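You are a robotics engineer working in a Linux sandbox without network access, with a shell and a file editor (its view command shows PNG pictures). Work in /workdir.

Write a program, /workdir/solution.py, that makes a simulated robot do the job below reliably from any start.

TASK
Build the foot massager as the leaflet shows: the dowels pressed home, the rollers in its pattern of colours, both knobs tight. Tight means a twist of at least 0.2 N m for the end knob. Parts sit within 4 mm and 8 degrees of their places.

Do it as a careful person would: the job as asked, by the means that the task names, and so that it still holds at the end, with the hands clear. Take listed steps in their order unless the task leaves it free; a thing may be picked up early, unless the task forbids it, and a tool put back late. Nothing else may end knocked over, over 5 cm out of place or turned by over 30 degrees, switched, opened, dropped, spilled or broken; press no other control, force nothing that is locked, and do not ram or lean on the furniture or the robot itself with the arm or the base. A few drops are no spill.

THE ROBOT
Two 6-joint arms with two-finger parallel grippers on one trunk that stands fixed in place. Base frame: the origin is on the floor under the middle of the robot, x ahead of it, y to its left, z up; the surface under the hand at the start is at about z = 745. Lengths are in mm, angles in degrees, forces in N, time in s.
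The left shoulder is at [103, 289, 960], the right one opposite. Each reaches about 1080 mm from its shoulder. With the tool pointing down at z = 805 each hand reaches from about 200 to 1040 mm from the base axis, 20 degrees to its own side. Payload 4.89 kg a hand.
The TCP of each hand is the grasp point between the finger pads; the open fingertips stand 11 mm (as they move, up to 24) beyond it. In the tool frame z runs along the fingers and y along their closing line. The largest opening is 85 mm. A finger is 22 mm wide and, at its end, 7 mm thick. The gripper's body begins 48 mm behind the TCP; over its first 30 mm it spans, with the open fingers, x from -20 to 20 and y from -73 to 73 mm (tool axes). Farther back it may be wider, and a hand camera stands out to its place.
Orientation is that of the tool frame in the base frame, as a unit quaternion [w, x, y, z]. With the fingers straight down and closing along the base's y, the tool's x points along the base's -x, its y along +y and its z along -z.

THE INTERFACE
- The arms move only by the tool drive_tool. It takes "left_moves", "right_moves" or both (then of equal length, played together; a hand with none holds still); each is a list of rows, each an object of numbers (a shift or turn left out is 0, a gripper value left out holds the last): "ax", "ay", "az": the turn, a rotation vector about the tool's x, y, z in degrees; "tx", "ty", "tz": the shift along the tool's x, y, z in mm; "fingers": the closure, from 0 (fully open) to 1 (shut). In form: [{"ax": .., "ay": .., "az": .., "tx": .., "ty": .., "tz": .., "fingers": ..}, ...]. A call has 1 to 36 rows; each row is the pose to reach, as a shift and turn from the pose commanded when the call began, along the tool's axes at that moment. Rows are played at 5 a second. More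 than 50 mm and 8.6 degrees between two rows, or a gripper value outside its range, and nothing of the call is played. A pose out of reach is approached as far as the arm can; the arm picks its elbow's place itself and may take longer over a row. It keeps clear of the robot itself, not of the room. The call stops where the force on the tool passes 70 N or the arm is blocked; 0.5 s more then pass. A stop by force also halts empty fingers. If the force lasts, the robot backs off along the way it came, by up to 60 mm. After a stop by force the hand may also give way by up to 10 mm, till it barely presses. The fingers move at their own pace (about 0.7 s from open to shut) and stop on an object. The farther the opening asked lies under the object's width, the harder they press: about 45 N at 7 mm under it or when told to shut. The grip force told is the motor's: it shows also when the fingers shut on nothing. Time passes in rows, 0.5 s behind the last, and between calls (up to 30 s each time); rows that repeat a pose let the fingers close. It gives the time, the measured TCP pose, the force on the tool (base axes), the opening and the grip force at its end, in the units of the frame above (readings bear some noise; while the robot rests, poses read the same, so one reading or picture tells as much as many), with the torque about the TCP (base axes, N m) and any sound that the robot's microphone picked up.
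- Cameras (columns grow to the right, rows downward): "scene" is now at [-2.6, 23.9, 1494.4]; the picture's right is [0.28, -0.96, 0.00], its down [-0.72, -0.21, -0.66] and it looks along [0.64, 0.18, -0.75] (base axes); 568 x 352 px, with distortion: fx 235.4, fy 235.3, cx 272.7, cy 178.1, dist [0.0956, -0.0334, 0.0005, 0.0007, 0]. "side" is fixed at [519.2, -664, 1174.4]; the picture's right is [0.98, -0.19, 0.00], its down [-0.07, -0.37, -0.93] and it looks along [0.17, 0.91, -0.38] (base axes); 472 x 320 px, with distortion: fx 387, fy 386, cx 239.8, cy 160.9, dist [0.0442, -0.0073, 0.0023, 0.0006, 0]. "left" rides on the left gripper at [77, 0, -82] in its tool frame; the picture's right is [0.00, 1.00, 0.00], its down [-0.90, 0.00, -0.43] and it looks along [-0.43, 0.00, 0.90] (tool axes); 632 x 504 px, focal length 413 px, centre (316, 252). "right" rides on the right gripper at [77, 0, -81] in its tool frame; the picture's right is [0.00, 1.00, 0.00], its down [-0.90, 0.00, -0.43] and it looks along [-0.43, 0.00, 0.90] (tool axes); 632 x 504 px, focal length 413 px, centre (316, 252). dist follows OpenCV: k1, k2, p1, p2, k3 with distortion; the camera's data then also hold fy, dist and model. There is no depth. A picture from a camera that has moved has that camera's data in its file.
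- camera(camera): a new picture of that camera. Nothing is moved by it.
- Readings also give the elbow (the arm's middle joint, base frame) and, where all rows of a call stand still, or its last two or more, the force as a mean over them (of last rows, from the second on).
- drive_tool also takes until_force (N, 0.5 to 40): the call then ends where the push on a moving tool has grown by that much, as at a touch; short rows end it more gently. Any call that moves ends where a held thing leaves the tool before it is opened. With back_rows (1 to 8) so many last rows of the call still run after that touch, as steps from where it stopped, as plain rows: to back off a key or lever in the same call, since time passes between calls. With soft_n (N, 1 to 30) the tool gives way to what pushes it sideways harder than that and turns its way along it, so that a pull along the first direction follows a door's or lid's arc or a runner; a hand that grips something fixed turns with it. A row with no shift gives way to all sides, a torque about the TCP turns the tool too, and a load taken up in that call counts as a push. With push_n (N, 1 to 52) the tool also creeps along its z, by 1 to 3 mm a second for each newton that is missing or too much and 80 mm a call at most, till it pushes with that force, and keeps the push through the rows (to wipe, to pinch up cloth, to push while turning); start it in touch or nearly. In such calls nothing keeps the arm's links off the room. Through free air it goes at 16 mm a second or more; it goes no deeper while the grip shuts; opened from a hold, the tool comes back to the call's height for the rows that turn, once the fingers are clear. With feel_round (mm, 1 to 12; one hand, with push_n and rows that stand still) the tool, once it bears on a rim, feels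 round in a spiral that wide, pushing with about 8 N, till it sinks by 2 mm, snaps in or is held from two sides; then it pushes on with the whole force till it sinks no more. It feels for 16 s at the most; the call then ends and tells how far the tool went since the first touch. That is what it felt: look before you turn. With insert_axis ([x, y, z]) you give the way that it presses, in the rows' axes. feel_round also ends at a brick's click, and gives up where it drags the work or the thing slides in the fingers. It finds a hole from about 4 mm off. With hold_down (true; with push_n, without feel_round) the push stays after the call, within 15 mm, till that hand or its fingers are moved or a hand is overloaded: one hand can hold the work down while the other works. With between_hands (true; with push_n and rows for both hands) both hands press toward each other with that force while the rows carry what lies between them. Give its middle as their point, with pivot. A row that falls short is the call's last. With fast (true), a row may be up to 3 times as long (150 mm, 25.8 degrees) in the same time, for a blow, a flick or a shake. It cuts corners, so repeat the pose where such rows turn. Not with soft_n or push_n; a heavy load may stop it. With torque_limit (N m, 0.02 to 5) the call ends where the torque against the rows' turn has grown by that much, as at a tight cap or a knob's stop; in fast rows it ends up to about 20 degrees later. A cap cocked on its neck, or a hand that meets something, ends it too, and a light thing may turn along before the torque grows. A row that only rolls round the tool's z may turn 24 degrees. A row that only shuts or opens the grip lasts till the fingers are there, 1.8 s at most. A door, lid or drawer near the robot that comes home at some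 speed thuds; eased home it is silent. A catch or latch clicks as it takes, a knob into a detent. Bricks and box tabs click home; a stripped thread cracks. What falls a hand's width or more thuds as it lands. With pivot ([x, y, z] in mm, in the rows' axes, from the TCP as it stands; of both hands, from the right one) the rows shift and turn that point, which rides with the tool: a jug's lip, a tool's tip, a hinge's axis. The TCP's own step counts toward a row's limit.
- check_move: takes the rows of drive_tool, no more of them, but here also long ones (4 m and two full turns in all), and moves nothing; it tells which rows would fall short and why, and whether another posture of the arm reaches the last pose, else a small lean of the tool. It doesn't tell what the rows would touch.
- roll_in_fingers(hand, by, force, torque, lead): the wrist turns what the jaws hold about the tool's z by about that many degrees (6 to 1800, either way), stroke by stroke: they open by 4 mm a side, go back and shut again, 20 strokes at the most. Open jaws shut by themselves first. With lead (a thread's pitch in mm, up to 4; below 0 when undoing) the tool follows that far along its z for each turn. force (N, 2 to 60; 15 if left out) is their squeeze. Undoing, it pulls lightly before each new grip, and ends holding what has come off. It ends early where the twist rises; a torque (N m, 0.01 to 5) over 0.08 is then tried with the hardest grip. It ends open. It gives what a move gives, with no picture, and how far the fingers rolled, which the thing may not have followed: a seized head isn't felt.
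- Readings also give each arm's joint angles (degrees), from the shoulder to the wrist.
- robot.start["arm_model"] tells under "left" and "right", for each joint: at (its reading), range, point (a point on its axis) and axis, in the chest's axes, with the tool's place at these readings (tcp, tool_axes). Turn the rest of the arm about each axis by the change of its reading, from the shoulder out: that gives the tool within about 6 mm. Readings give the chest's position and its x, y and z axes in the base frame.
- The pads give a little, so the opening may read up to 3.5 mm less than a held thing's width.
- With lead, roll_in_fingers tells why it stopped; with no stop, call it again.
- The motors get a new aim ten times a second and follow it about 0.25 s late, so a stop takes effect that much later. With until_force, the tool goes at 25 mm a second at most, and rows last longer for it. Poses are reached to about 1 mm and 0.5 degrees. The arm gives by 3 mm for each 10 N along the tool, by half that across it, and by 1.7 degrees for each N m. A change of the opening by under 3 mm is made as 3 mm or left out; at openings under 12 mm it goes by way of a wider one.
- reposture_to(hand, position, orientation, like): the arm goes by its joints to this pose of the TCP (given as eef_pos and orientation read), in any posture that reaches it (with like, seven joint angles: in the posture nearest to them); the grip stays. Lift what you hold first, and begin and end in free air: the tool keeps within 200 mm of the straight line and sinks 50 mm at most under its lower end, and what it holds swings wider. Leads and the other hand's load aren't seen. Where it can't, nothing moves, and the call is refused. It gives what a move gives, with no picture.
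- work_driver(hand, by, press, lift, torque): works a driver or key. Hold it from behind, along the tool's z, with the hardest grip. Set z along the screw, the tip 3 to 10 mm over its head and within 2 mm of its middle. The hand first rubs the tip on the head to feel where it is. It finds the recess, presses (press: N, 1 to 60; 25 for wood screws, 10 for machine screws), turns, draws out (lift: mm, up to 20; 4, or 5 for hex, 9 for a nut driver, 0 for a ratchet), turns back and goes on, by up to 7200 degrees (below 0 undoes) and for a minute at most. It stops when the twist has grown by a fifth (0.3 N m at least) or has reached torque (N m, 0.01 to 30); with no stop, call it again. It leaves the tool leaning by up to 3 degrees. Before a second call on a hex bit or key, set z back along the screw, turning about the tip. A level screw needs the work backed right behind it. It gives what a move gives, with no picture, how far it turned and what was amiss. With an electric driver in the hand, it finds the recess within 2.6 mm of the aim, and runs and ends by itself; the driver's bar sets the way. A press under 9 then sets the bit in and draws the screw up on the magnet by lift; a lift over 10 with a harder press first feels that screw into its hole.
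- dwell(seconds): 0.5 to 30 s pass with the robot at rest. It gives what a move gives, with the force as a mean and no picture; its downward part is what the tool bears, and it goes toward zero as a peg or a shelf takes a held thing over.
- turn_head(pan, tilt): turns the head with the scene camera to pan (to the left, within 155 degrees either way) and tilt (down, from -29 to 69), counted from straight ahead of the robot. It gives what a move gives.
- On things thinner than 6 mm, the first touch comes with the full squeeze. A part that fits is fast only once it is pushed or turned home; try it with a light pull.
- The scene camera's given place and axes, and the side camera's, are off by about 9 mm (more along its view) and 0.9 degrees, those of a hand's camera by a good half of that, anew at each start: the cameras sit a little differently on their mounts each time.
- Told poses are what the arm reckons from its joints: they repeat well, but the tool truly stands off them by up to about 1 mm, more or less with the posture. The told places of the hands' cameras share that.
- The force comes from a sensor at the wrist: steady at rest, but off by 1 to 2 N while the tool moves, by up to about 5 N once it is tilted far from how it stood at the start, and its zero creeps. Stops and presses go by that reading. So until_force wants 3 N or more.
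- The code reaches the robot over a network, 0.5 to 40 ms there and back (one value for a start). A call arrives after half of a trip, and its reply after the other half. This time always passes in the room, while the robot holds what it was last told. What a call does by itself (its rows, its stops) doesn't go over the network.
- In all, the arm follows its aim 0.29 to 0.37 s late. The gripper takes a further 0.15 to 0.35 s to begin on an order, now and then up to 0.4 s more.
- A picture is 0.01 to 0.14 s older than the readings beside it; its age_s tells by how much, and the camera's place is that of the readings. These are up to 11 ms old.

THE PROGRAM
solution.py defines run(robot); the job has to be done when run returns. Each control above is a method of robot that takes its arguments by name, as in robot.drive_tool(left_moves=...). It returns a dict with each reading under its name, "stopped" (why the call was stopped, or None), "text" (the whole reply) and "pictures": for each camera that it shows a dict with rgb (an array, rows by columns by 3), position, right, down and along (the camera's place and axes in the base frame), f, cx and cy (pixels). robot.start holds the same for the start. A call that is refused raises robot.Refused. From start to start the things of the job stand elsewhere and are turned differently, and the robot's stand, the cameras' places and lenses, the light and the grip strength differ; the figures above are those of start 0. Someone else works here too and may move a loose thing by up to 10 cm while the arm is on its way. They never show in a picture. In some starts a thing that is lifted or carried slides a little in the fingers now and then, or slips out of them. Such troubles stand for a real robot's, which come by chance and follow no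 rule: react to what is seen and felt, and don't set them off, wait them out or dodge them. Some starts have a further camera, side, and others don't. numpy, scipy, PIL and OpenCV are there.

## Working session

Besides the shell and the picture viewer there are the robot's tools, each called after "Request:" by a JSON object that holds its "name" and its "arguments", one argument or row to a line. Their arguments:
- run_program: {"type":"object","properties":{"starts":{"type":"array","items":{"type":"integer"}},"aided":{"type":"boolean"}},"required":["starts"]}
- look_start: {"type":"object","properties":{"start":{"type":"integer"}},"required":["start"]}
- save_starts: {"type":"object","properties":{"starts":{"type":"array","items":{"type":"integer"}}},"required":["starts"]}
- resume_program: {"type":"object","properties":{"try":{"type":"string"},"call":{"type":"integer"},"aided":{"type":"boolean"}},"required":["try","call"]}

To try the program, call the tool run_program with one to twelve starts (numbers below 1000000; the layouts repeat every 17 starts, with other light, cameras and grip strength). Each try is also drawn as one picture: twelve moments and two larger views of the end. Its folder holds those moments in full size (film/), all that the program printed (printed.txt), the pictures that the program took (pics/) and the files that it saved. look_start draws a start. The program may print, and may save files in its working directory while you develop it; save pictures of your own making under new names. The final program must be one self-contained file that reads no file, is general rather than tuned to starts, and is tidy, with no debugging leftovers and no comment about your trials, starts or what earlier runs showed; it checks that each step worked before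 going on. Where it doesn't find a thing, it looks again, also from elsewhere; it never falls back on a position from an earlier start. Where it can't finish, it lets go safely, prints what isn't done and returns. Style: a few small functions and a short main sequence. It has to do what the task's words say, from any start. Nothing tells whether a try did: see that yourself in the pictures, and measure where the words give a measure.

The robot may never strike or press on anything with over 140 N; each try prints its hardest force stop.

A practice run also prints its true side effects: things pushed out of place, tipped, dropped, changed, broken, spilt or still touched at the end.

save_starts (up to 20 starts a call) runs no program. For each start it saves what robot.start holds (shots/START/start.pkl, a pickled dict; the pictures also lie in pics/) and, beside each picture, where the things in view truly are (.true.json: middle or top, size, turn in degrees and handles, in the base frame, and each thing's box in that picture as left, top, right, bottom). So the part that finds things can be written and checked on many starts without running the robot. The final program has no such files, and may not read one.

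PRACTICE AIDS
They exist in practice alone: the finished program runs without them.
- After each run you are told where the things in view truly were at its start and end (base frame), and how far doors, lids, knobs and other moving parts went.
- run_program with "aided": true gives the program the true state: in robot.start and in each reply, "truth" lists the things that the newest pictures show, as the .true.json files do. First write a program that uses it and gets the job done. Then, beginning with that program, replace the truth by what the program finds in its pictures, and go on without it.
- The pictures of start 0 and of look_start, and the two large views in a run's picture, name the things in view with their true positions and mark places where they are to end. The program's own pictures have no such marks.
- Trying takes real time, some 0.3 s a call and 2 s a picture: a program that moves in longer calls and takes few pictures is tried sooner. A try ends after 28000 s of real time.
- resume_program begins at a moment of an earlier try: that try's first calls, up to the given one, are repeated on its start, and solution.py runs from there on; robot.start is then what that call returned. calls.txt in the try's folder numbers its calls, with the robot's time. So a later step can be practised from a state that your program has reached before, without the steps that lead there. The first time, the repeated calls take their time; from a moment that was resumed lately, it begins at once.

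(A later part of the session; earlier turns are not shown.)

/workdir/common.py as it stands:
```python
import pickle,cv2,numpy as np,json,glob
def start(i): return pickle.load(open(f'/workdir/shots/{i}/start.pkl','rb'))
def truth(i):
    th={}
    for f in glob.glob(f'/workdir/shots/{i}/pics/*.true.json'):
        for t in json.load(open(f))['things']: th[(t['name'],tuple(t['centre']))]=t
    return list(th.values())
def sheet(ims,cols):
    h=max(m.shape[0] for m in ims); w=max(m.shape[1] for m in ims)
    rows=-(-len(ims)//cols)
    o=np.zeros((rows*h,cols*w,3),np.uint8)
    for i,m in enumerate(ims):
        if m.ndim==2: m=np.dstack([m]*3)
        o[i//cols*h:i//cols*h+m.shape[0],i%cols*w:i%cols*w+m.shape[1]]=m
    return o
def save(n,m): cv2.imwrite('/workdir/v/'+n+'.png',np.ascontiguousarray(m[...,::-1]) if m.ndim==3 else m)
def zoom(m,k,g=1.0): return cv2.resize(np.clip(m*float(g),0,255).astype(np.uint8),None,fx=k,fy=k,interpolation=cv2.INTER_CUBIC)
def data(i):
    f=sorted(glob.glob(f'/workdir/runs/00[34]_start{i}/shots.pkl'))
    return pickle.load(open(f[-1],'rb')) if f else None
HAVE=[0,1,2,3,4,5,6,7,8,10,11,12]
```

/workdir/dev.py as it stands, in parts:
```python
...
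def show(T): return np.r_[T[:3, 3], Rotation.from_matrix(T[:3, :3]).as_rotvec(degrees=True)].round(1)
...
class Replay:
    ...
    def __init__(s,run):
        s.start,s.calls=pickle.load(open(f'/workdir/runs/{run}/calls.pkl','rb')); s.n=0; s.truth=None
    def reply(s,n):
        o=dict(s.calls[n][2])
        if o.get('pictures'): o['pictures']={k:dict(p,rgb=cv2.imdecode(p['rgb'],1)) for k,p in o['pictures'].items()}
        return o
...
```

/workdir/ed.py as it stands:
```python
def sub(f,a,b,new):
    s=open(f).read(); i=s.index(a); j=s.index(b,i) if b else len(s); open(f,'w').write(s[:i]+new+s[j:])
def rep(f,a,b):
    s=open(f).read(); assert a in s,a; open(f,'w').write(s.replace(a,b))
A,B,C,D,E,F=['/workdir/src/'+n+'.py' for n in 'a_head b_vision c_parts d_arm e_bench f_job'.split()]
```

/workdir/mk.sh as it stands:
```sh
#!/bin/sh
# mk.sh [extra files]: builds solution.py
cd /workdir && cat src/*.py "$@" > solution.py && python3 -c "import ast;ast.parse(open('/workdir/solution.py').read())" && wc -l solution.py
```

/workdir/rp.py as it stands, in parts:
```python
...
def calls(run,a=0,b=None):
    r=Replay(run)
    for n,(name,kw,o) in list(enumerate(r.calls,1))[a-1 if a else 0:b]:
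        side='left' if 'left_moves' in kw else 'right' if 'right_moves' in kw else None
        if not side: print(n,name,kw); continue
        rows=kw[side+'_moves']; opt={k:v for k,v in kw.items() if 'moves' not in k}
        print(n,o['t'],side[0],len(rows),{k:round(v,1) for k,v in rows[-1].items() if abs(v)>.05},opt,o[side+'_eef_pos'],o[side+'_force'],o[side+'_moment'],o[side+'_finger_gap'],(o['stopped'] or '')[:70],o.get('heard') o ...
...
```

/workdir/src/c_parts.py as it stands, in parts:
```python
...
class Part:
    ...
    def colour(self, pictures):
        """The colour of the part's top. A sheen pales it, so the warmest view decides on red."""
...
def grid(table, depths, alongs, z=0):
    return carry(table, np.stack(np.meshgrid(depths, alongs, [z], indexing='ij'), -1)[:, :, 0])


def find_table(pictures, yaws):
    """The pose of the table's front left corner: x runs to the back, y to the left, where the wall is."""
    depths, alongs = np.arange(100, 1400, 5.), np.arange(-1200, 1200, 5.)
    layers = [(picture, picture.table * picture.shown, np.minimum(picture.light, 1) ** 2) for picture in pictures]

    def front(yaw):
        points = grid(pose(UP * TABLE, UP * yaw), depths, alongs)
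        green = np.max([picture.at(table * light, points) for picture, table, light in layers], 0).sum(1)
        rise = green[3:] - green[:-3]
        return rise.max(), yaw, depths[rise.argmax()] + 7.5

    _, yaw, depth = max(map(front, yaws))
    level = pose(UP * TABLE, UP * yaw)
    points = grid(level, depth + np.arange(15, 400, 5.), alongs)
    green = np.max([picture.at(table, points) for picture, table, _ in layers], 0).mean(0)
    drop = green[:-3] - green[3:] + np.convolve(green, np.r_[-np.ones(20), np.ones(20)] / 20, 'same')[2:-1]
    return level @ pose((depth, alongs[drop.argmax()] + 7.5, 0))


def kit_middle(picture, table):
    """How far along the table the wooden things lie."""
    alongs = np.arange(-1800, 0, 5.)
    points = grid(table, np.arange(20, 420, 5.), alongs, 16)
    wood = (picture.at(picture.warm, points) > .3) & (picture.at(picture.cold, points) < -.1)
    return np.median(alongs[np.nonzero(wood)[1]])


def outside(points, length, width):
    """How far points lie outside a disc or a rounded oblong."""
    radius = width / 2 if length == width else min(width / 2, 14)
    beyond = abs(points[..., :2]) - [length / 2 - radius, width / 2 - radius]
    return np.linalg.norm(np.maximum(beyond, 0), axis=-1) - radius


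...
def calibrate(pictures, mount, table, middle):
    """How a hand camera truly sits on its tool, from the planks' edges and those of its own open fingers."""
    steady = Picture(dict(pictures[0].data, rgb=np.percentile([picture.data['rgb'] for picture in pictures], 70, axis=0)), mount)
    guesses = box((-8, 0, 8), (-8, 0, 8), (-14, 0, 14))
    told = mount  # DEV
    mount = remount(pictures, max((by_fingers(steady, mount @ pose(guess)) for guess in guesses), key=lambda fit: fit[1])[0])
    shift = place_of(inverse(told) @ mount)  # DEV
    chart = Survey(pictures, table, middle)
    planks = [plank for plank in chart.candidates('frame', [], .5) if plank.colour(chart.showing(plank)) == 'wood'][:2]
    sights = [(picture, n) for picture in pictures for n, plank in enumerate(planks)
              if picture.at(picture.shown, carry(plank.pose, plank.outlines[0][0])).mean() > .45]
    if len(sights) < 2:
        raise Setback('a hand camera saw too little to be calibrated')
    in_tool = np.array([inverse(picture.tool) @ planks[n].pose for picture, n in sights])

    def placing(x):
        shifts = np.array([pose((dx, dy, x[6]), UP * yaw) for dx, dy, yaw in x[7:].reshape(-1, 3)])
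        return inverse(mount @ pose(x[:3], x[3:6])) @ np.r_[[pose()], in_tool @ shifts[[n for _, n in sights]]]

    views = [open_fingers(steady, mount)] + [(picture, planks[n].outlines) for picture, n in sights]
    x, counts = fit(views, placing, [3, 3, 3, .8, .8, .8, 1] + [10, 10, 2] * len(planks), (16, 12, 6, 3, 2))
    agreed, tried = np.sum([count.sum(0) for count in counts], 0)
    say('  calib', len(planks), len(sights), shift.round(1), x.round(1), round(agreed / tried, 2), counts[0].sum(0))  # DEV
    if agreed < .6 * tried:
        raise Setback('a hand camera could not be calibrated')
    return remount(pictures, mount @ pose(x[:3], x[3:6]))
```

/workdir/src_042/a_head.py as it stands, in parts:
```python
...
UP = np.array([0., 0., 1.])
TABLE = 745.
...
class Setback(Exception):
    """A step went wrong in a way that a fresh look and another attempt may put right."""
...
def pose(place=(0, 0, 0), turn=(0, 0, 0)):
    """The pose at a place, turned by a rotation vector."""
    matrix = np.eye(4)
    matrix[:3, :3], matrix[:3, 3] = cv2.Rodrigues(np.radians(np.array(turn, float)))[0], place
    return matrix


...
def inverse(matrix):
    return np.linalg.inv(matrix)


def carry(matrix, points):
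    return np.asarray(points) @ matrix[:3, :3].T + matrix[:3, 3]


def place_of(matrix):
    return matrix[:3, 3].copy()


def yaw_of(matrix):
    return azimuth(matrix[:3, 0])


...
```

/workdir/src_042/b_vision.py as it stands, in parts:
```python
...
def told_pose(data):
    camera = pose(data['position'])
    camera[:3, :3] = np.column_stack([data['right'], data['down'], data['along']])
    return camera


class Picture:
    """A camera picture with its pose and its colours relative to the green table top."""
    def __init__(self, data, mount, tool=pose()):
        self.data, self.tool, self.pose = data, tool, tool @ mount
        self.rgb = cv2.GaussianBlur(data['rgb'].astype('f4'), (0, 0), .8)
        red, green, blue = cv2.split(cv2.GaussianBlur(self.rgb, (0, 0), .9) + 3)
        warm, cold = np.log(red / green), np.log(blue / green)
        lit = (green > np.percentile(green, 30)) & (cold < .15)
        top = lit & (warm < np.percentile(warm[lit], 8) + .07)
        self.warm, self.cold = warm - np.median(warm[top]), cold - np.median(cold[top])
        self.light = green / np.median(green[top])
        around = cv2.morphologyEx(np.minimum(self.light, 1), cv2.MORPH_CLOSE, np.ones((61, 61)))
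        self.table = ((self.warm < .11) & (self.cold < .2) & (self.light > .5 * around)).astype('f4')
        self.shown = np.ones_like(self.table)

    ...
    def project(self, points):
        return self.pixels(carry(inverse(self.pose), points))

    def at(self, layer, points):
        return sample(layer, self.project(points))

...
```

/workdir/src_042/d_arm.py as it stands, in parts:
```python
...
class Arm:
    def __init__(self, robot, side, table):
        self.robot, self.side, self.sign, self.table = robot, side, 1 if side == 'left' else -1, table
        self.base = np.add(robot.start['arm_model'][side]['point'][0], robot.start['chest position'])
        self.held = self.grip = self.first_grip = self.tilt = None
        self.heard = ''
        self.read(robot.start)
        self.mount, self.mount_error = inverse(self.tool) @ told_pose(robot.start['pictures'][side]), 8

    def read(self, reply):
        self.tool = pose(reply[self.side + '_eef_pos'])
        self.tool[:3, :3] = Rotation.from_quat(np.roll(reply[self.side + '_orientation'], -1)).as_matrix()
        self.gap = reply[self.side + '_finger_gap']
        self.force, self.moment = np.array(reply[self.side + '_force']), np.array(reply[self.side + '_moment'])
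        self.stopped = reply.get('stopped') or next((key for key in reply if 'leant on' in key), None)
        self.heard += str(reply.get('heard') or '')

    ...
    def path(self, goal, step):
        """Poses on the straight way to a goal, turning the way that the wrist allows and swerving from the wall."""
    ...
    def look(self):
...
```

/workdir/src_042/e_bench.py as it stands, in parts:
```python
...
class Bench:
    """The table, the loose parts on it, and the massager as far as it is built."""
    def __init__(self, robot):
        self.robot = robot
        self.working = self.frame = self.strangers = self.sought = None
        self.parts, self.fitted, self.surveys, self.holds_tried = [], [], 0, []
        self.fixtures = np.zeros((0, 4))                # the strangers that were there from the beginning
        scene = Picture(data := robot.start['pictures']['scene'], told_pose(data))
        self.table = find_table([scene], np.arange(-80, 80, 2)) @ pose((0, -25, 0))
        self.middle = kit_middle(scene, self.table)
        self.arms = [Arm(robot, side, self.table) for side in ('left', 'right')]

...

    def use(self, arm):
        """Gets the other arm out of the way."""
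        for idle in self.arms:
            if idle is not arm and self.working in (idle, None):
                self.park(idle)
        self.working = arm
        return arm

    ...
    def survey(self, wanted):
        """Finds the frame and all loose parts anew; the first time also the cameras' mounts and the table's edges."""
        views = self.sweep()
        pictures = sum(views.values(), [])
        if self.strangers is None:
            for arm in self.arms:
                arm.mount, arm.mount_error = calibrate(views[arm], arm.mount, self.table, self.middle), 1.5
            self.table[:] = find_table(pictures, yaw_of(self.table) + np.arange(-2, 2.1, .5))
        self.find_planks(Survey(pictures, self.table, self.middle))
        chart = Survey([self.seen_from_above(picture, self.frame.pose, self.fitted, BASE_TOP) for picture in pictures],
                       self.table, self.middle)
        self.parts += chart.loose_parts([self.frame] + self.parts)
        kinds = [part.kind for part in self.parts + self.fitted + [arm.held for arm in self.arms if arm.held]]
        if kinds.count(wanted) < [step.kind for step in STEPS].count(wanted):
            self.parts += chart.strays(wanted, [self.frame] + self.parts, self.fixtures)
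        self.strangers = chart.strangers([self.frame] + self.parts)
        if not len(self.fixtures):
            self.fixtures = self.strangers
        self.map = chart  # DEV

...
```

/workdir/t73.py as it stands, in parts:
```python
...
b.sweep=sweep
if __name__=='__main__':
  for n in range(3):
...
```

```bash
cd /workdir; cat > t80.py <<'EOF'
from dev import *
S=sorted(int(x) for x in __import__('os').listdir('shots'))
depths, alongs = np.arange(100, 1400, 5.), np.arange(-1200, 1200, 5.)
def old(p,pts):
    g=p.at(p.table*p.shown*np.minimum(p.light,1)**2,pts).sum(1); return g[3:]-g[:-3]
def new(p,pts):
    t=p.at(p.table*p.shown,pts); l=np.log(p.at(np.minimum(p.light,1),pts)+.02); s=p.at(p.shown,pts)
    return (np.clip(l[3:]-l[:-3],-.5,.5)*t[3:]*s[:-3]).sum(1)
for i in S:
    d=start(i)['pictures']['scene']; p=Picture(d,told_pose(d)); out=[]
    for m in old,new:
        yaws=np.arange(-80,80,2); R=np.array([m(p,grid(pose(UP*TABLE,UP*y),depths,alongs)) for y in yaws])
        a,k=np.unravel_index(R.argmax(),R.shape); best=R.max(); R[max(a-3,0):a+4,max(k-12,0):k+13]=0
        a2,k2=np.unravel_index(R.argmax(),R.shape)
        out.append(f'{yaws[a]:4d} {depths[k]+7.5:6.0f} 2nd {R.max()/best:.2f} ({yaws[a2]-yaws[a]:4d},{depths[k2]-depths[k]:5.0f})')
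    tb=find_table([p],np.arange(-80,80,2)); mid=kit_middle(p,tb)
    T=truth(i); c=carry(inverse(tb),np.array([t['centre'] for t in T]))
    print(i,i%17,*out,'left',round(carry(inverse(pose(turn=UP*yaw_of(tb))),place_of(tb))[1]),'mid',mid,'kit',c[:,0].min().round(),c[:,0].max().round(),(c[:,1].min()-mid).round(),(c[:,1].max()-mid).round())
EOF
python3 t80.py | sort -k2,2n -k1,1n
```

```text
0 0    0    488 2nd 0.50 (   2,  265)    0    488 2nd 0.16 (  -8,  -30) left 648 mid -485.0 kit 26.0 408.0 -338.0 336.0
204 0    0    492 2nd 0.43 (   2,  260)    0    492 2nd 0.16 (  62, -360) left 632 mid -485.0 kit 20.0 402.0 -324.0 350.0
221 0    0    508 2nd 0.42 (   2,  260)    0    508 2nd 0.19 (  70, -375) left 638 mid -490.0 kit 6.0 388.0 -324.0 350.0
238 0    0    482 2nd 0.37 (   0,  265)    0    482 2nd 0.19 (  -8,  -20) left 642 mid -485.0 kit 30.0 412.0 -334.0 340.0
1 1  -44    512 2nd 0.32 (   2,  240)  -44    512 2nd 0.17 (   6,  -80) left 682 mid -395.0 kit 66.0 382.0 -471.0 276.0
205 1  -44    528 2nd 0.54 (   2,  245)  -44    522 2nd 0.22 (   6,  -70) left 672 mid -405.0 kit 51.0 367.0 -451.0 296.0
222 1  -46    532 2nd 0.31 (  -2,  400)  -46    532 2nd 0.23 (  46, -355) left 698 mid -405.0 kit 37.0 349.0 -453.0 299.0
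239 1  -44    522 2nd 0.37 (  -2,  405)  -44    522 2nd 0.29 (  50, -175) left 678 mid -415.0 kit 56.0 372.0 -446.0 301.0
2 2    0    582 2nd 0.31 (   0,  280)    0    582 2nd 0.19 (  -8,  -65) left 692 mid -490.0 kit 50.0 346.0 -344.0 400.0
206 2    0    562 2nd 0.31 (   2,  255)    0    562 2nd 0.16 (   6,  -75) left 658 mid -480.0 kit 70.0 366.0 -320.0 426.0
223 2    0    608 2nd 0.68 (   2, -300)    0    608 2nd 0.14 (   8,  -85) left 722 mid -490.0 kit 24.0 320.0 -374.0 370.0
3 3    0    592 2nd 0.29 (   4,  240)    0    592 2nd 0.18 (   4,  -65) left 582 mid -455.0 kit 36.0 392.0 -282.0 394.0
207 3    0    562 2nd 0.58 (   4,  235)    0    562 2nd 0.16 (  76, -440) left 562 mid -435.0 kit 66.0 422.0 -282.0 394.0
224 3    0    582 2nd 0.50 (   0, -260)    0    582 2nd 0.14 (  74, -470) left 582 mid -460.0 kit 46.0 402.0 -278.0 400.0
4 4    0    568 2nd 0.40 (   2,  245)    0    568 2nd 0.16 (  70, -405) left 588 mid -465.0 kit 66.0 388.0 -264.0 350.0
208 4    0    558 2nd 0.35 (   0,  260)    0    558 2nd 0.17 (  -6,   65) left 582 mid -465.0 kit 76.0 398.0 -260.0 354.0
225 4    0    578 2nd 0.46 (   2,  255)    0    572 2nd 0.19 (   6,  -65) left 602 mid -470.0 kit 56.0 378.0 -274.0 340.0
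5 5    0    532 2nd 0.39 (   4,  250)    0    532 2nd 0.14 (   6,  -65) left 642 mid -510.0 kit 44.0 464.0 -304.0 408.0
209 5    0    532 2nd 0.33 (   0,  280)    0    532 2nd 0.18 ( -52, -415) left 628 mid -510.0 kit 44.0 464.0 -288.0 424.0
226 5    0    502 2nd 0.46 (   2,  235)    0    502 2nd 0.19 (  -8,   45) left 612 mid -495.0 kit 74.0 494.0 -288.0 424.0
6 6   -2    582 2nd 0.43 (   2,  260)   -2    578 2nd 0.15 (   8,  -85) left 668 mid -515.0 kit 29.0 374.0 -319.0 370.0
210 6    0    582 2nd 0.36 (   8,   50)    0    578 2nd 0.24 (   6,  -65) left 668 mid -535.0 kit 26.0 380.0 -322.0 364.0
227 6    0    592 2nd 0.37 (   2,  265)    0    592 2nd 0.16 (   8,   35) left 618 mid -490.0 kit 16.0 370.0 -316.0 370.0
7 7   -2    578 2nd 0.34 ( -10,  205)   -2    578 2nd 0.21 (  76, -470) left 617 mid -525.0 kit 78.0 418.0 -334.0 416.0
211 7    0    578 2nd 0.34 ( -10,  215)    0    578 2nd 0.18 (   6,  -80) left 568 mid -525.0 kit 84.0 412.0 -310.0 442.0
228 7    0    582 2nd 0.31 ( -10,  215)    0    582 2nd 0.18 (   6,  -70) left 592 mid -520.0 kit 80.0 406.0 -340.0 412.0
8 8    0    518 2nd 0.52 (   2,  250)    0    518 2nd 0.31 (   0, -355) left 572 mid -460.0 kit 52.0 362.0 -370.0 250.0
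212 8    0    528 2nd 0.45 (   2,  250)    0    528 2nd 0.17 (   6,  -80) left 598 mid -490.0 kit 42.0 352.0 -366.0 256.0
229 8    0    538 2nd 0.42 (   2,  255)    0    538 2nd 0.17 (  70, -405) left 582 mid -490.0 kit 32.0 342.0 -350.0 270.0
9 9    0    448 2nd 0.46 (   2,  245)    0    448 2nd 0.14 (  -8,   75) left 588 mid -445.0 kit 16.0 328.0 -366.0 352.0
213 9    0    412 2nd 0.52 (   2,  240)    0    412 2nd 0.16 (  -8,  -40) left 578 mid -435.0 kit 50.0 362.0 -366.0 352.0
230 9    0    402 2nd 0.44 (   2,  240)    0    402 2nd 0.16 (  -8,  -15) left 582 mid -435.0 kit 60.0 372.0 -372.0 348.0
10 10    0    538 2nd 0.44 (   2,  250)    0    538 2nd 0.19 (  78, -420) left 592 mid -510.0 kit 58.0 474.0 -328.0 348.0
214 10    0    502 2nd 0.40 (   0, -255)    0    502 2nd 0.13 (   6,  -75) left 558 mid -505.0 kit 92.0 508.0 -298.0 378.0
231 10    0    548 2nd 0.31 (   2,  250)    0    548 2nd 0.19 (   4,  -65) left 598 mid -515.0 kit 48.0 464.0 -328.0 348.0
11 11    0    482 2nd 0.39 (   0,  270)    0    482 2nd 0.17 (  -6,   65) left 698 mid -487.5 kit 32.0 454.0 -295.0 357.0
215 11    0    472 2nd 0.33 (   0,  265)    0    472 2nd 0.18 (  -8,   45) left 692 mid -485.0 kit 42.0 464.0 -292.0 360.0
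232 11    0    478 2nd 0.29 (   2,  265)    0    478 2nd 0.15 (  -8,  -65) left 678 mid -485.0 kit 38.0 460.0 -278.0 374.0
12 12    0    552 2nd 0.34 (   0,  275)    0    558 2nd 0.14 (  56, -325) left 588 mid -465.0 kit 64.0 468.0 -382.0 364.0
216 12    0    588 2nd 0.29 (   6,  205)    0    588 2nd 0.16 (   8,  -90) left 602 mid -450.0 kit 30.0 434.0 -412.0 334.0
233 12    0    578 2nd 0.34 (   2,  270)    0    578 2nd 0.17 (  -6,   75) left 582 mid -460.0 kit 40.0 444.0 -382.0 364.0
13 13    0    548 2nd 0.56 (   4,  255)    0    542 2nd 0.19 (   6,  -65) left 648 mid -490.0 kit 18.0 374.0 -284.0 388.0
200 13    2    522 2nd 0.49 (   2,  245)    2    522 2nd 0.21 (  -8,  -55) left 602 mid -465.0 kit 43.0 405.0 -284.0 380.0
217 13   -2    522 2nd 0.62 (   4,  250)   -2    522 2nd 0.15 (  -6,  -70) left 662 mid -480.0 kit 41.0 391.0 -289.0 391.0
234 13    0    528 2nd 0.47 (   4,  250)    0    528 2nd 0.18 (  -8,  -45) left 672 mid -500.0 kit 38.0 394.0 -300.0 374.0
14 14    0    482 2nd 0.47 (   2,  260)    0    478 2nd 0.19 (  -6,   75) left 582 mid -540.0 kit 18.0 402.0 -242.0 402.0
201 14    0    458 2nd 0.67 (   0,  255)    0    458 2nd 0.18 (  -8,   80) left 582 mid -530.0 kit 44.0 426.0 -252.0 392.0
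218 14    0    492 2nd 0.48 (   2,  265)    0    492 2nd 0.16 (  70, -360) left 582 mid -530.0 kit 8.0 392.0 -252.0 392.0
235 14    0    462 2nd 0.39 (   2,  250)    0    458 2nd 0.18 (   6,  -70) left 568 mid -525.0 kit 38.0 422.0 -242.0 402.0
15 15    0    508 2nd 0.35 (   0,  260)    0    508 2nd 0.19 ( -50, -335) left 582 mid -470.0 kit 50.0 414.0 -340.0 366.0
202 15    0    538 2nd 0.39 (   0,  275)    0    538 2nd 0.15 (   8,   15) left 588 mid -475.0 kit 20.0 384.0 -340.0 366.0
219 15    2    528 2nd 0.43 (   0,  275)    2    528 2nd 0.19 (   6,  -85) left 548 mid -485.0 kit 30.0 400.0 -321.0 390.0
236 15    0    542 2nd 0.51 (   0,  275)    0    538 2nd 0.17 (  -6,   65) left 592 mid -495.0 kit 16.0 380.0 -324.0 380.0
16 16    0    348 2nd 0.38 (   4,  235)    0    348 2nd 0.14 (  -6,   70) left 572 mid -475.0 kit 40.0 380.0 -290.0 300.0
203 16   -4    642 2nd 0.93 (  82,  405)   -4    592 2nd 0.84 (   4,   75) left 1188 mid -915.0 kit -266.0 69.0 -423.0 171.0
220 16  -12    532 2nd 0.95 (   6,  120)    4    822 2nd 1.00 (  -8, -140) left 1188 mid -755.0 kit -202.0 179.0 -524.0 98.0
237 16    0    312 2nd 0.29 (  -2,  295)    0    318 2nd 0.16 (  -8,   65) left 568 mid -480.0 kit 76.0 416.0 -280.0 310.0
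```

```bash
cd /workdir; cat > t81.py <<'EOF'
from dev import *
ims=[]
for i in map(int,sys.argv[1:]):
    d=start(i)['pictures']['scene']; p=Picture(d,told_pose(d)); ims+=[d['rgb'],(p.table*255).astype('u1')]; print(i,start(i)['head pan, tilt'],np.round(d['position']))
save('a',sheet(ims,2))
EOF
python3 t81.py 203 220 237
```

```text
203 [6.9, 52.9] [  -5.   10. 1488.]
220 [10.0, 54.0] [  -7.   14. 1486.]
237 [3.4, 52.6] [  -4.    5. 1489.]
```

View /workdir/v/a.png

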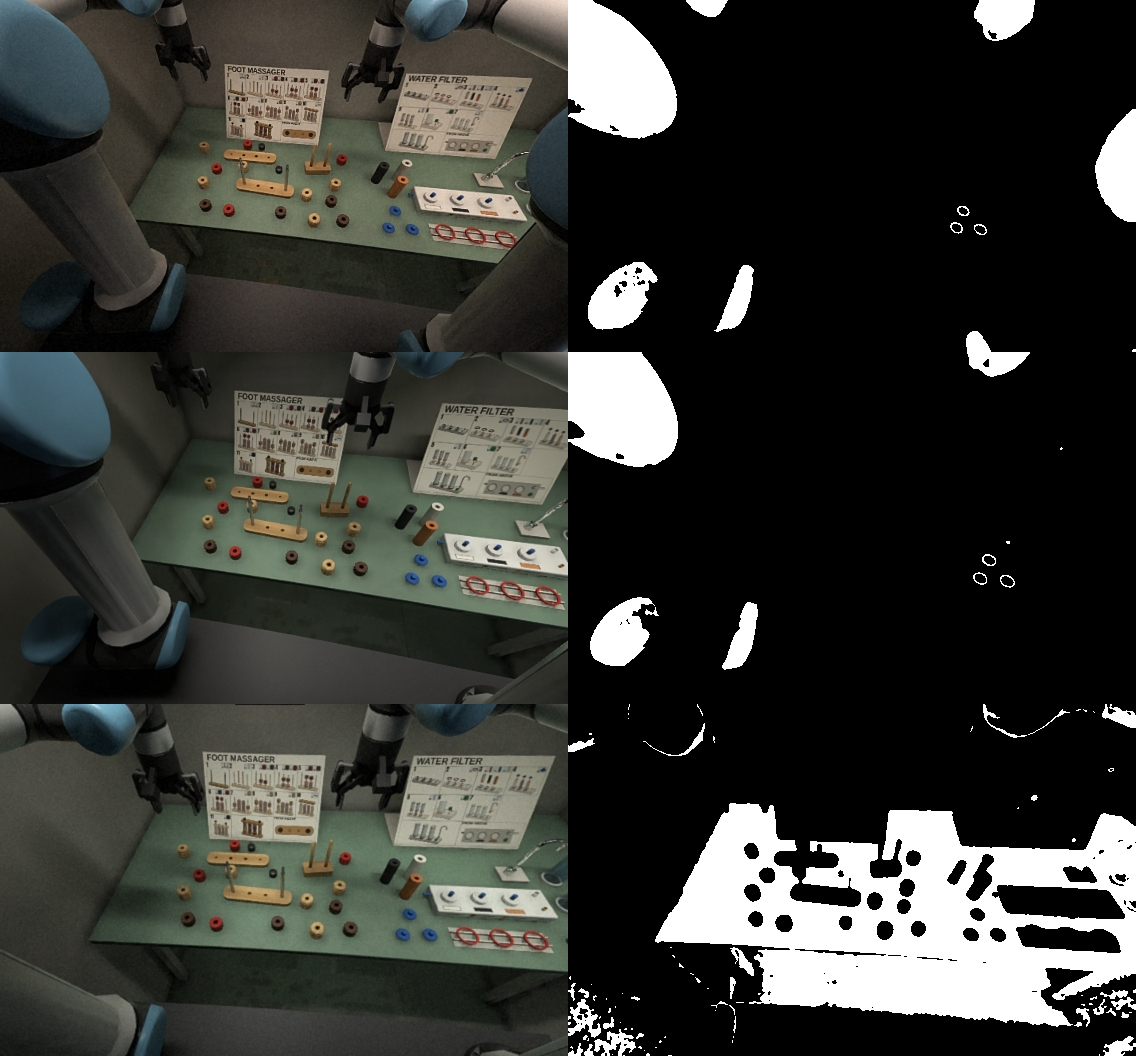

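```bash
cd /workdir; cp -r src src_044
cat > e15.py <<'EOF'
from ed import *
rep(B,"""        lit = (green > np.percentile(green, 30)) & (cold < .15)
""","""        lit, tint = green > np.percentile(green, 30), np.maximum(warm, cold)
        lit &= cold < np.median(cold[lit & (tint <= np.percentile(tint[lit], 8))]) + .15
""")
sub(C,"def find_table(","def outside(",'''def find_table(pictures, guess, turns, reach):
    """The pose of the table's front left corner near a guess, and what length of the front edge is seen.

    x runs to the back, y to the left, where the wall is.
    """
    depths, alongs = np.arange(-reach, reach, 5.), np.arange(-1200, reach + 100, 5.)
    layers = [(picture, np.dstack([picture.shown, picture.table, np.log(np.minimum(picture.light, 1))])) for picture in pictures]

    def top_views(level, depths):
        return np.moveaxis([picture.at(layer, grid(level, depths, alongs)) for picture, layer in layers], -1, 0)

    def front(turn):
        shown, green, light = top_views(guess @ pose(turn=UP * turn), depths)
        shown = (shown[:, 3:] > .99) & (shown[:, :-3] > .99)
        step = np.clip(2 * (light[:, 3:] - light[:, :-3]), -1, 1) * green[:, 3:] * shown
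        lengths = 5 * (step.sum(0) / np.maximum(shown.sum(0), 1)).sum(1)
        return lengths.max(), turn, depths[lengths.argmax()] + 7.5

    length, turn, depth = max(map(front, turns))
    level = guess @ pose(turn=UP * turn)
    shown, green, _ = top_views(level, depth + np.arange(15, 400, 5.))
    green = (shown * green).max(0).mean(0)
    drop = green[:-3] - green[3:] + np.convolve(green, np.r_[-np.ones(20), np.ones(20)] / 20, 'same')[2:-1]
    return level @ pose((depth, alongs[(drop * (alongs[:-3] > -reach)).argmax()] + 7.5, 0)), length


def wooden_things(picture, table):
    """How far along the table each spot lies that shows wood."""
    alongs = np.arange(-1800, 0, 5.)
    points = grid(table, np.arange(20, 420, 5.), alongs, 16)
    return alongs[np.nonzero((picture.at(picture.warm, points) > .3) & (picture.at(picture.cold, points) < -.1))[1]]


''')
EOF
python3 e15.py
cat > t82.py <<'EOF'
from dev import *
S=sorted(int(x) for x in __import__('os').listdir('shots'))
for i in S:
    d=start(i)['pictures']['scene']; p=Picture(d,told_pose(d)); t=time.time()
    tb,L=find_table([p],pose(UP*TABLE),np.arange(-80,80,2),1200); w=wooden_things(p,tb); mid=np.median(w)
    T=truth(i); c=carry(inverse(tb),np.array([t['centre'] for t in T]))
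    beyond=p.project(carry(tb,[(200,100,0)]))[0]
    print(i,i%17,round(yaw_of(tb)),'L',round(L),'wood',len(w),'mid',mid,'front',c[:,0].min().round(),'left',c[:,1].max().round(),beyond.round(),round(time.time()-t,1))
EOF
python3 t82.py | sort -k2,2n -k1,1n
```

```text
0 0 0 L 1334 wood 1719 mid -485.0 front 26.0 left -150.0 [165. 145.] 1.7
204 0 0 L 1239 wood 1856 mid -485.0 front 20.0 left -134.0 [136. 148.] 1.5
221 0 0 L 1246 wood 1910 mid -485.0 front 6.0 left -140.0 [142. 141.] 1.5
238 0 0 L 1283 wood 1668 mid -485.0 front 30.0 left -144.0 [138. 162.] 1.5
1 1 -44 L 1232 wood 1320 mid -395.0 front 66.0 left -119.0 [ 88. 176.] 1.6
205 1 -44 L 891 wood 1102 mid -410.0 front 56.0 left -109.0 [168. 146.] 1.5
222 1 -46 L 1204 wood 1178 mid -407.5 front 37.0 left -106.0 [ 99. 177.] 1.5
239 1 -44 L 803 wood 1001 mid -420.0 front 56.0 left -119.0 [177. 146.] 1.5
2 2 0 L 1282 wood 1364 mid -490.0 front 50.0 left -90.0 [172. 159.] 1.6
206 2 0 L 1378 wood 1377 mid -485.0 front 70.0 left -54.0 [173. 164.] 1.5
223 2 0 L 1377 wood 1286 mid -490.0 front 24.0 left -120.0 [177. 152.] 1.4
3 3 0 L 1486 wood 1595 mid -455.0 front 36.0 left -60.0 [164. 167.] 1.6
207 3 0 L 1164 wood 1245 mid -440.0 front 66.0 left -46.0 [193. 153.] 1.5
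224 3 0 L 1245 wood 1655 mid -455.0 front 40.0 left -60.0 [199. 140.] 1.5
4 4 0 L 1347 wood 1668 mid -465.0 front 66.0 left -116.0 [133. 167.] 1.6
208 4 0 L 1415 wood 1699 mid -465.0 front 76.0 left -110.0 [135. 170.] 1.6
225 4 0 L 1342 wood 1510 mid -470.0 front 56.0 left -130.0 [171. 160.] 1.5
5 5 0 L 1361 wood 1275 mid -515.0 front 38.0 left -106.0 [169. 157.] 1.6
209 5 0 L 1343 wood 1602 mid -510.0 front 44.0 left -86.0 [138. 156.] 1.5
226 5 0 L 1270 wood 1503 mid -500.0 front 74.0 left -76.0 [123. 162.] 1.5
6 6 -2 L 1333 wood 1667 mid -515.0 front 34.0 left -145.0 [122. 168.] 1.5
210 6 0 L 1343 wood 1153 mid -535.0 front 32.0 left -170.0 [146. 168.] 1.5
227 6 0 L 1233 wood 1540 mid -490.0 front 16.0 left -120.0 [120. 168.] 1.7
7 7 -2 L 1388 wood 1505 mid -525.0 front 78.0 left -109.0 [152. 168.] 1.5
211 7 0 L 1401 wood 1472 mid -525.0 front 84.0 left -84.0 [142. 184.] 1.6
228 7 0 L 1391 wood 1346 mid -520.0 front 80.0 left -108.0 [131. 182.] 1.5
8 8 0 L 1519 wood 1190 mid -460.0 front 52.0 left -210.0 [123. 185.] 1.6
212 8 0 L 1402 wood 1537 mid -490.0 front 42.0 left -234.0 [125. 181.] 1.5
229 8 0 L 1583 wood 1595 mid -485.0 front 26.0 left -220.0 [130. 179.] 1.5
9 9 0 L 1257 wood 1710 mid -445.0 front 16.0 left -92.0 [152. 146.] 1.5
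213 9 0 L 1220 wood 1436 mid -435.0 front 50.0 left -82.0 [148. 168.] 1.5
230 9 0 L 1189 wood 1472 mid -435.0 front 60.0 left -88.0 [165. 150.] 1.5
10 10 0 L 1361 wood 1580 mid -510.0 front 58.0 left -162.0 [121. 174.] 1.5
214 10 0 L 1296 wood 1374 mid -505.0 front 88.0 left -128.0 [169. 164.] 1.5
231 10 0 L 1498 wood 1619 mid -515.0 front 48.0 left -168.0 [112. 177.] 1.4
11 11 0 L 1458 wood 1607 mid -490.0 front 32.0 left -130.0 [129. 160.] 1.5
215 11 0 L 1346 wood 1601 mid -485.0 front 38.0 left -126.0 [155. 150.] 1.6
232 11 0 L 1262 wood 1718 mid -485.0 front 38.0 left -110.0 [149. 142.] 1.4
12 12 0 L 1252 wood 1669 mid -470.0 front 60.0 left -102.0 [147. 163.] 1.7
216 12 0 L 1330 wood 1262 mid -450.0 front 30.0 left -116.0 [151. 176.] 1.4
233 12 0 L 1446 wood 1434 mid -465.0 front 40.0 left -102.0 [178. 165.] 1.3
13 13 0 L 1370 wood 1950 mid -495.0 front 22.0 left -102.0 [147. 149.] 1.5
200 13 2 L 1174 wood 1579 mid -465.0 front 38.0 left -85.0 [148. 149.] 1.5
217 13 -2 L 1178 wood 1741 mid -480.0 front 41.0 left -89.0 [151. 135.] 1.7
234 13 0 L 1116 wood 1532 mid -500.0 front 38.0 left -126.0 [222. 174.] 1.3
14 14 0 L 1437 wood 1475 mid -540.0 front 24.0 left -138.0 [164. 161.] 1.5
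201 14 0 L 1178 wood 1541 mid -530.0 front 44.0 left -138.0 [119. 170.] 1.4
218 14 0 L 1040 wood 1338 mid -535.0 front 8.0 left -144.0 [172. 154.] 1.6
235 14 0 L 1352 wood 1476 mid -525.0 front 44.0 left -124.0 [133. 176.] 1.4
15 15 0 L 1304 wood 1634 mid -470.0 front 50.0 left -104.0 [124. 168.] 1.4
202 15 0 L 1339 wood 1524 mid -480.0 front 26.0 left -110.0 [143. 170.] 1.5
219 15 2 L 1378 wood 1612 mid -485.0 front 30.0 left -95.0 [169. 157.] 1.5
236 15 0 L 1361 wood 1682 mid -500.0 front 20.0 left -114.0 [153. 159.] 1.5
16 16 0 L 1328 wood 1676 mid -475.0 front 40.0 left -176.0 [ 85. 170.] 1.4
203 16 0 L 1188 wood 1565 mid -475.0 front 70.0 left -180.0 [123. 170.] 1.4
220 16 0 L 1210 wood 1647 mid -470.0 front 50.0 left -170.0 [124. 153.] 1.7
237 16 0 L 1324 wood 1689 mid -480.0 front 70.0 left -170.0 [ 86. 180.] 1.5
```

```bash
cd /workdir; cat > e16.py <<'EOF'
from ed import *
rep(E,"""        self.working = self.frame = self.strangers = self.sought = None
""","""        self.working = self.middle = self.frame = self.strangers = self.sought = None
""")
sub(E,"        scene = Picture(data := robot.start","        self.arms = [","        self.table = pose()\n")
rep(E,"""    def use(self, arm):""",'''    def get_bearings(self):
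        """Finds the table and how far along it the kit lies. The head looks round until both are plainly seen."""
        pan, tilt = self.robot.start['head pan, tilt']
        for turn in 0, 25, -25, 50, -50:
            self.robot.turn_head(pan=pan + turn, tilt=tilt)
            scene = Picture(data := self.robot.camera(camera='scene')['pictures']['scene'], told_pose(data))
            corner, edge_seen = find_table([scene], pose(UP * TABLE), np.arange(-80, 80, 2), 1200)
            self.table[:] = corner @ pose((0, -25, 0))
            wood = wooden_things(scene, self.table)
            if edge_seen > 500 and len(wood) > 400:
                self.middle = np.median(wood)
                return
        raise Setback('the table with the kit was not seen')

    def use(self, arm):''')
rep(E,"""        views = self.sweep()
""","""        if self.middle is None:
            self.get_bearings()
        views = self.sweep()
""")
rep(E,"calibrate(views[arm], arm.mount, self.table","calibrate(views[arm], arm.told_mount, self.table")
rep(E,"""            self.table[:] = find_table(pictures, yaw_of(self.table) + np.arange(-2, 2.1, .5))
""","""            self.table[:], _ = find_table(pictures, self.table, np.arange(-3, 3.1, .5), 100)
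""")
rep(D,"""        self.mount, self.mount_error = inverse(self.tool) @ told_pose(robot.start['pictures'][side]), 8
""","""        self.told_mount = inverse(self.tool) @ told_pose(robot.start['pictures'][side])
        self.mount, self.mount_error = self.told_mount, 8
""")
rep(C,"if agreed < .6 * tried:","if agreed < .75 * tried:")
EOF
python3 e16.py
cat > t83.py <<'EOF'
# first surveys of recorded runs with the current code: pictures are taken from the record, wherever they were taken
from dev import *
import dev,os
from collections import Counter
def first_survey(run):
    r=Replay(run); b=Bench(r); sc=r.start['pictures']['scene']
    class R:
        start=r.start
        def turn_head(s,**k): pass
        def camera(s,camera): return {'pictures':{camera:s.d}}
    b.robot=R(); b.robot.d=sc; b.get_bearings(); T0=b.table.copy()
    looks=[n for n,c in enumerate(r.calls) if c[0]=='camera' and c[1]['camera']!='scene']
    def sweep():
        V={}; it=iter(looks)
        for a in b.arms:
            V[a]=[]
        for n in looks[:12]:
            side=r.calls[n][1]['camera']; a=b.arms[side=='right']
            if side=='left' and V[b.arms[1]] or len(V[a])==6: break
            a.read(r.reply(n-1)); a.robot=R(); a.robot.d=r.reply(n)['pictures'][side]; V[a].append(a.look())
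        return V
    b.sweep=sweep; out=[]
    dev.say=lambda *a: out.append(a[5] if 'calib' in a[0] else [round(float(x[1]),2) for x in a[1]])
    of=dev.find_table
    def ft(*a): x=of(*a); out.append(round(x[1])); return x
    dev.find_table=ft
    try: b.survey('dowel'); res=''.join(f'{k[:3]}{v} ' for k,v in sorted(Counter(p.kind for p in b.parts).items()))
    except Setback as e: res=str(e)
    dev.find_table=of
    print(run,show(inverse(T0)@b.table)[[0,1,5]],show(b.table)[[0,1,5]],str(out).replace('np.float64',''),res,flush=True)
    return b
if __name__=='__main__':
    for run in sys.argv[1:]:
        if os.path.exists(f'runs/{run}/calls.pkl'): first_survey(run)
EOF
(python3 t83.py $(cd runs; ls -d 026_* 028_*) > o1.txt &  python3 t83.py $(cd runs; ls -d 031_* 039_* 044_* 02[0-5]_* ) > o2.txt; wait); cat o1.txt o2.txt
```

```text
Shell command timed out.
Tool interaction exceeded 880.0 seconds.
```

```bash

```

```text
(no output)
```

```bash
cd /workdir; pgrep -af t83; cat o1.txt o2.txt; free -g
```

```text
026_start34 [ 2.5 22.5  0. ] [485. 635.   0.] [(0.96), (0.96), 486, [0.58, 0.86]] bro4 dow2 kno2 rai1 red4 rib6 sta1 
026_start35 [-23.3  31.9   1.5] [860.1 108.9 -44.5] [(0.97), (0.95), 654, [0.52, 0.79]] bro4 dow2 kno2 rai1 red4 rib6 sta1 
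026_start36 [2.4 7.5 0.5] [579.9 685.    0.5] [(0.96), (0.94), 600, [0.43, 0.79]] bro4 dow2 kno2 rai1 red4 rib6 sta1 
026_start37 [12.5  2.4 -0.5] [585.  584.9  -0.5] [(0.95), (0.95), 597, [0.59, 0.96]] bro4 dow2 kno2 rai1 red4 rib6 sta1 
026_start38 [12.9 42.4 -0.5] [585.4 584.9  -0.5] [(0.94), (0.95), 601, [0.89, 0.57]] bro4 dow2 kno2 rai1 red4 rib6 sta1 
026_start43 [22.5 22.5  0. ] [435. 585.   0.] [(0.97), (0.94), 767, [0.7, 0.45]] bro4 dow2 kno2 rai1 red4 rib6 sta1 
026_start46 [ 2.5 27.5  0. ] [580. 585.   0.] [(0.96), (0.95), 633, [0.62, 0.97]] bro4 dow2 kno2 rai1 red4 rib6 sta1 
026_start50 [-2.5 22.5  0. ] [335. 585.   0.] [(0.97), (0.96), 507, [0.6, 0.98]] bro4 dow2 kno2 rai1 red4 rib6 sta1 
028_start39 [17.5 17.5  0. ] [535. 635.   0.] [(0.97), (0.95), 693, [0.7, 0.44]] bro4 dow2 kno2 rai1 red4 rib6 sta1 
028_start40 [ 2.5 12.5  0. ] [585. 635.   0.] [(0.95), (0.95), 730, [0.43, 0.77]] bro4 dow2 kno2 rai1 red4 rib6 sta1 
028_start41 [-12.8  12.2   1.5] [590.6 589.4  -0.5] [(0.97), (0.96), 515, [0.45, 0.88]] bro4 dow2 kno2 rai1 red4 rib6 sta1 
028_start42 [ 2.5 -2.5  0. ] [540. 585.   0.] [(0.96), (0.94), 331, [0.6, 0.96]] bro4 dow2 kno2 rai1 red4 rib6 sta1 
028_start44 [ 2.5 52.5  0. ] [530. 585.   0.] [(0.97), (0.96), 775, [0.6, 0.93]] bro4 dow2 kno2 rai1 red4 rib6 sta1 
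020_start13 [-7.5 12.5  0. ] [535. 635.   0.] [(0.96), (0.93), 576, [0.48, 0.8]] bro4 dow2 kno2 rai1 red4 rib6 sta1 
020_start14 [ 7.5 27.5  0. ] [485. 585.   0.] [(0.96), (0.95), 675, [0.6, 0.94]] bro4 dow2 kno2 rai1 red4 rib6 sta1 
020_start15 [27.5 27.5  0. ] [535. 585.   0.] [(0.97), (0.97), 1036, [0.65, 0.94]] bro4 dow2 kno2 rai1 red4 rib6 sta1 
020_start6 [-12.9  12.1   2. ] [587.1 634.5   0. ] [(0.92), (0.96), 575, [0.49, 0.78]] bro4 dow2 kno2 rai1 red4 rib6 sta1 
020_start8 [12.5 37.5  0. ] [530. 585.   0.] [(0.96), (0.94), 705, [0.54, 0.94]] bro4 dow2 kno2 rai1 red4 rib6 sta1 
021_start0 [ 2.5 12.5  0. ] [490. 635.   0.] [(0.97), (0.95), 443, [0.61, 0.97]] bro4 dow2 kno2 rai1 red4 rib6 sta1 
021_start2 [ 2.5 17.5  0. ] [585. 685.   0.] [(0.95), (0.94), 726, [0.56, 0.86]] bro4 dow2 kno2 rai1 red4 rib6 sta1 
021_start3 [-12.7  27.4   0.5] [579.8 584.9   0.5] [(0.96), (0.95), 540, [0.55, 0.95]] bro4 dow2 kno2 rai1 red4 rib6 sta1 
021_start9 [-17.7  22.3   0.5] [429.8 584.8   0.5] [(0.96), (0.95), 257, [0.44, 0.75]] bro4 dow2 kno2 rai1 red4 rib6 sta1 
022_start0 [-7.6 12.4  0.5] [479.9 634.9   0.5] [(0.97), (0.96), 431, [0.57, 0.86]] bro4 dow2 kno2 rai1 red4 rib6 sta1 
022_start2 [ 2.5 17.5  0. ] [585. 685.   0.] [(0.96), (0.94), 739, [0.45, 0.66]] bro4 dow2 kno2 rai1 red4 rib6 sta1 
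022_start3 [-12.7  27.4   0.5] [579.8 584.9   0.5] [(0.96), (0.95), 558, [0.6, 0.96]] bro4 dow2 kno2 rai1 red4 rib6 sta1 
022_start9 [-17.7  22.3   0.5] [429.8 584.8   0.5] [(0.97), (0.95), 259, [0.44, 0.77]] bro4 dow2 kno2 rai1 red4 rib6 sta1 
               total        used        free      shared  buff/cache   available
Mem:               3           0           3           0           0           3
Swap:              0           0           0
```

```bash
cd /workdir
./mk.sh devlog.py
```

```text
1381 solution.py
```

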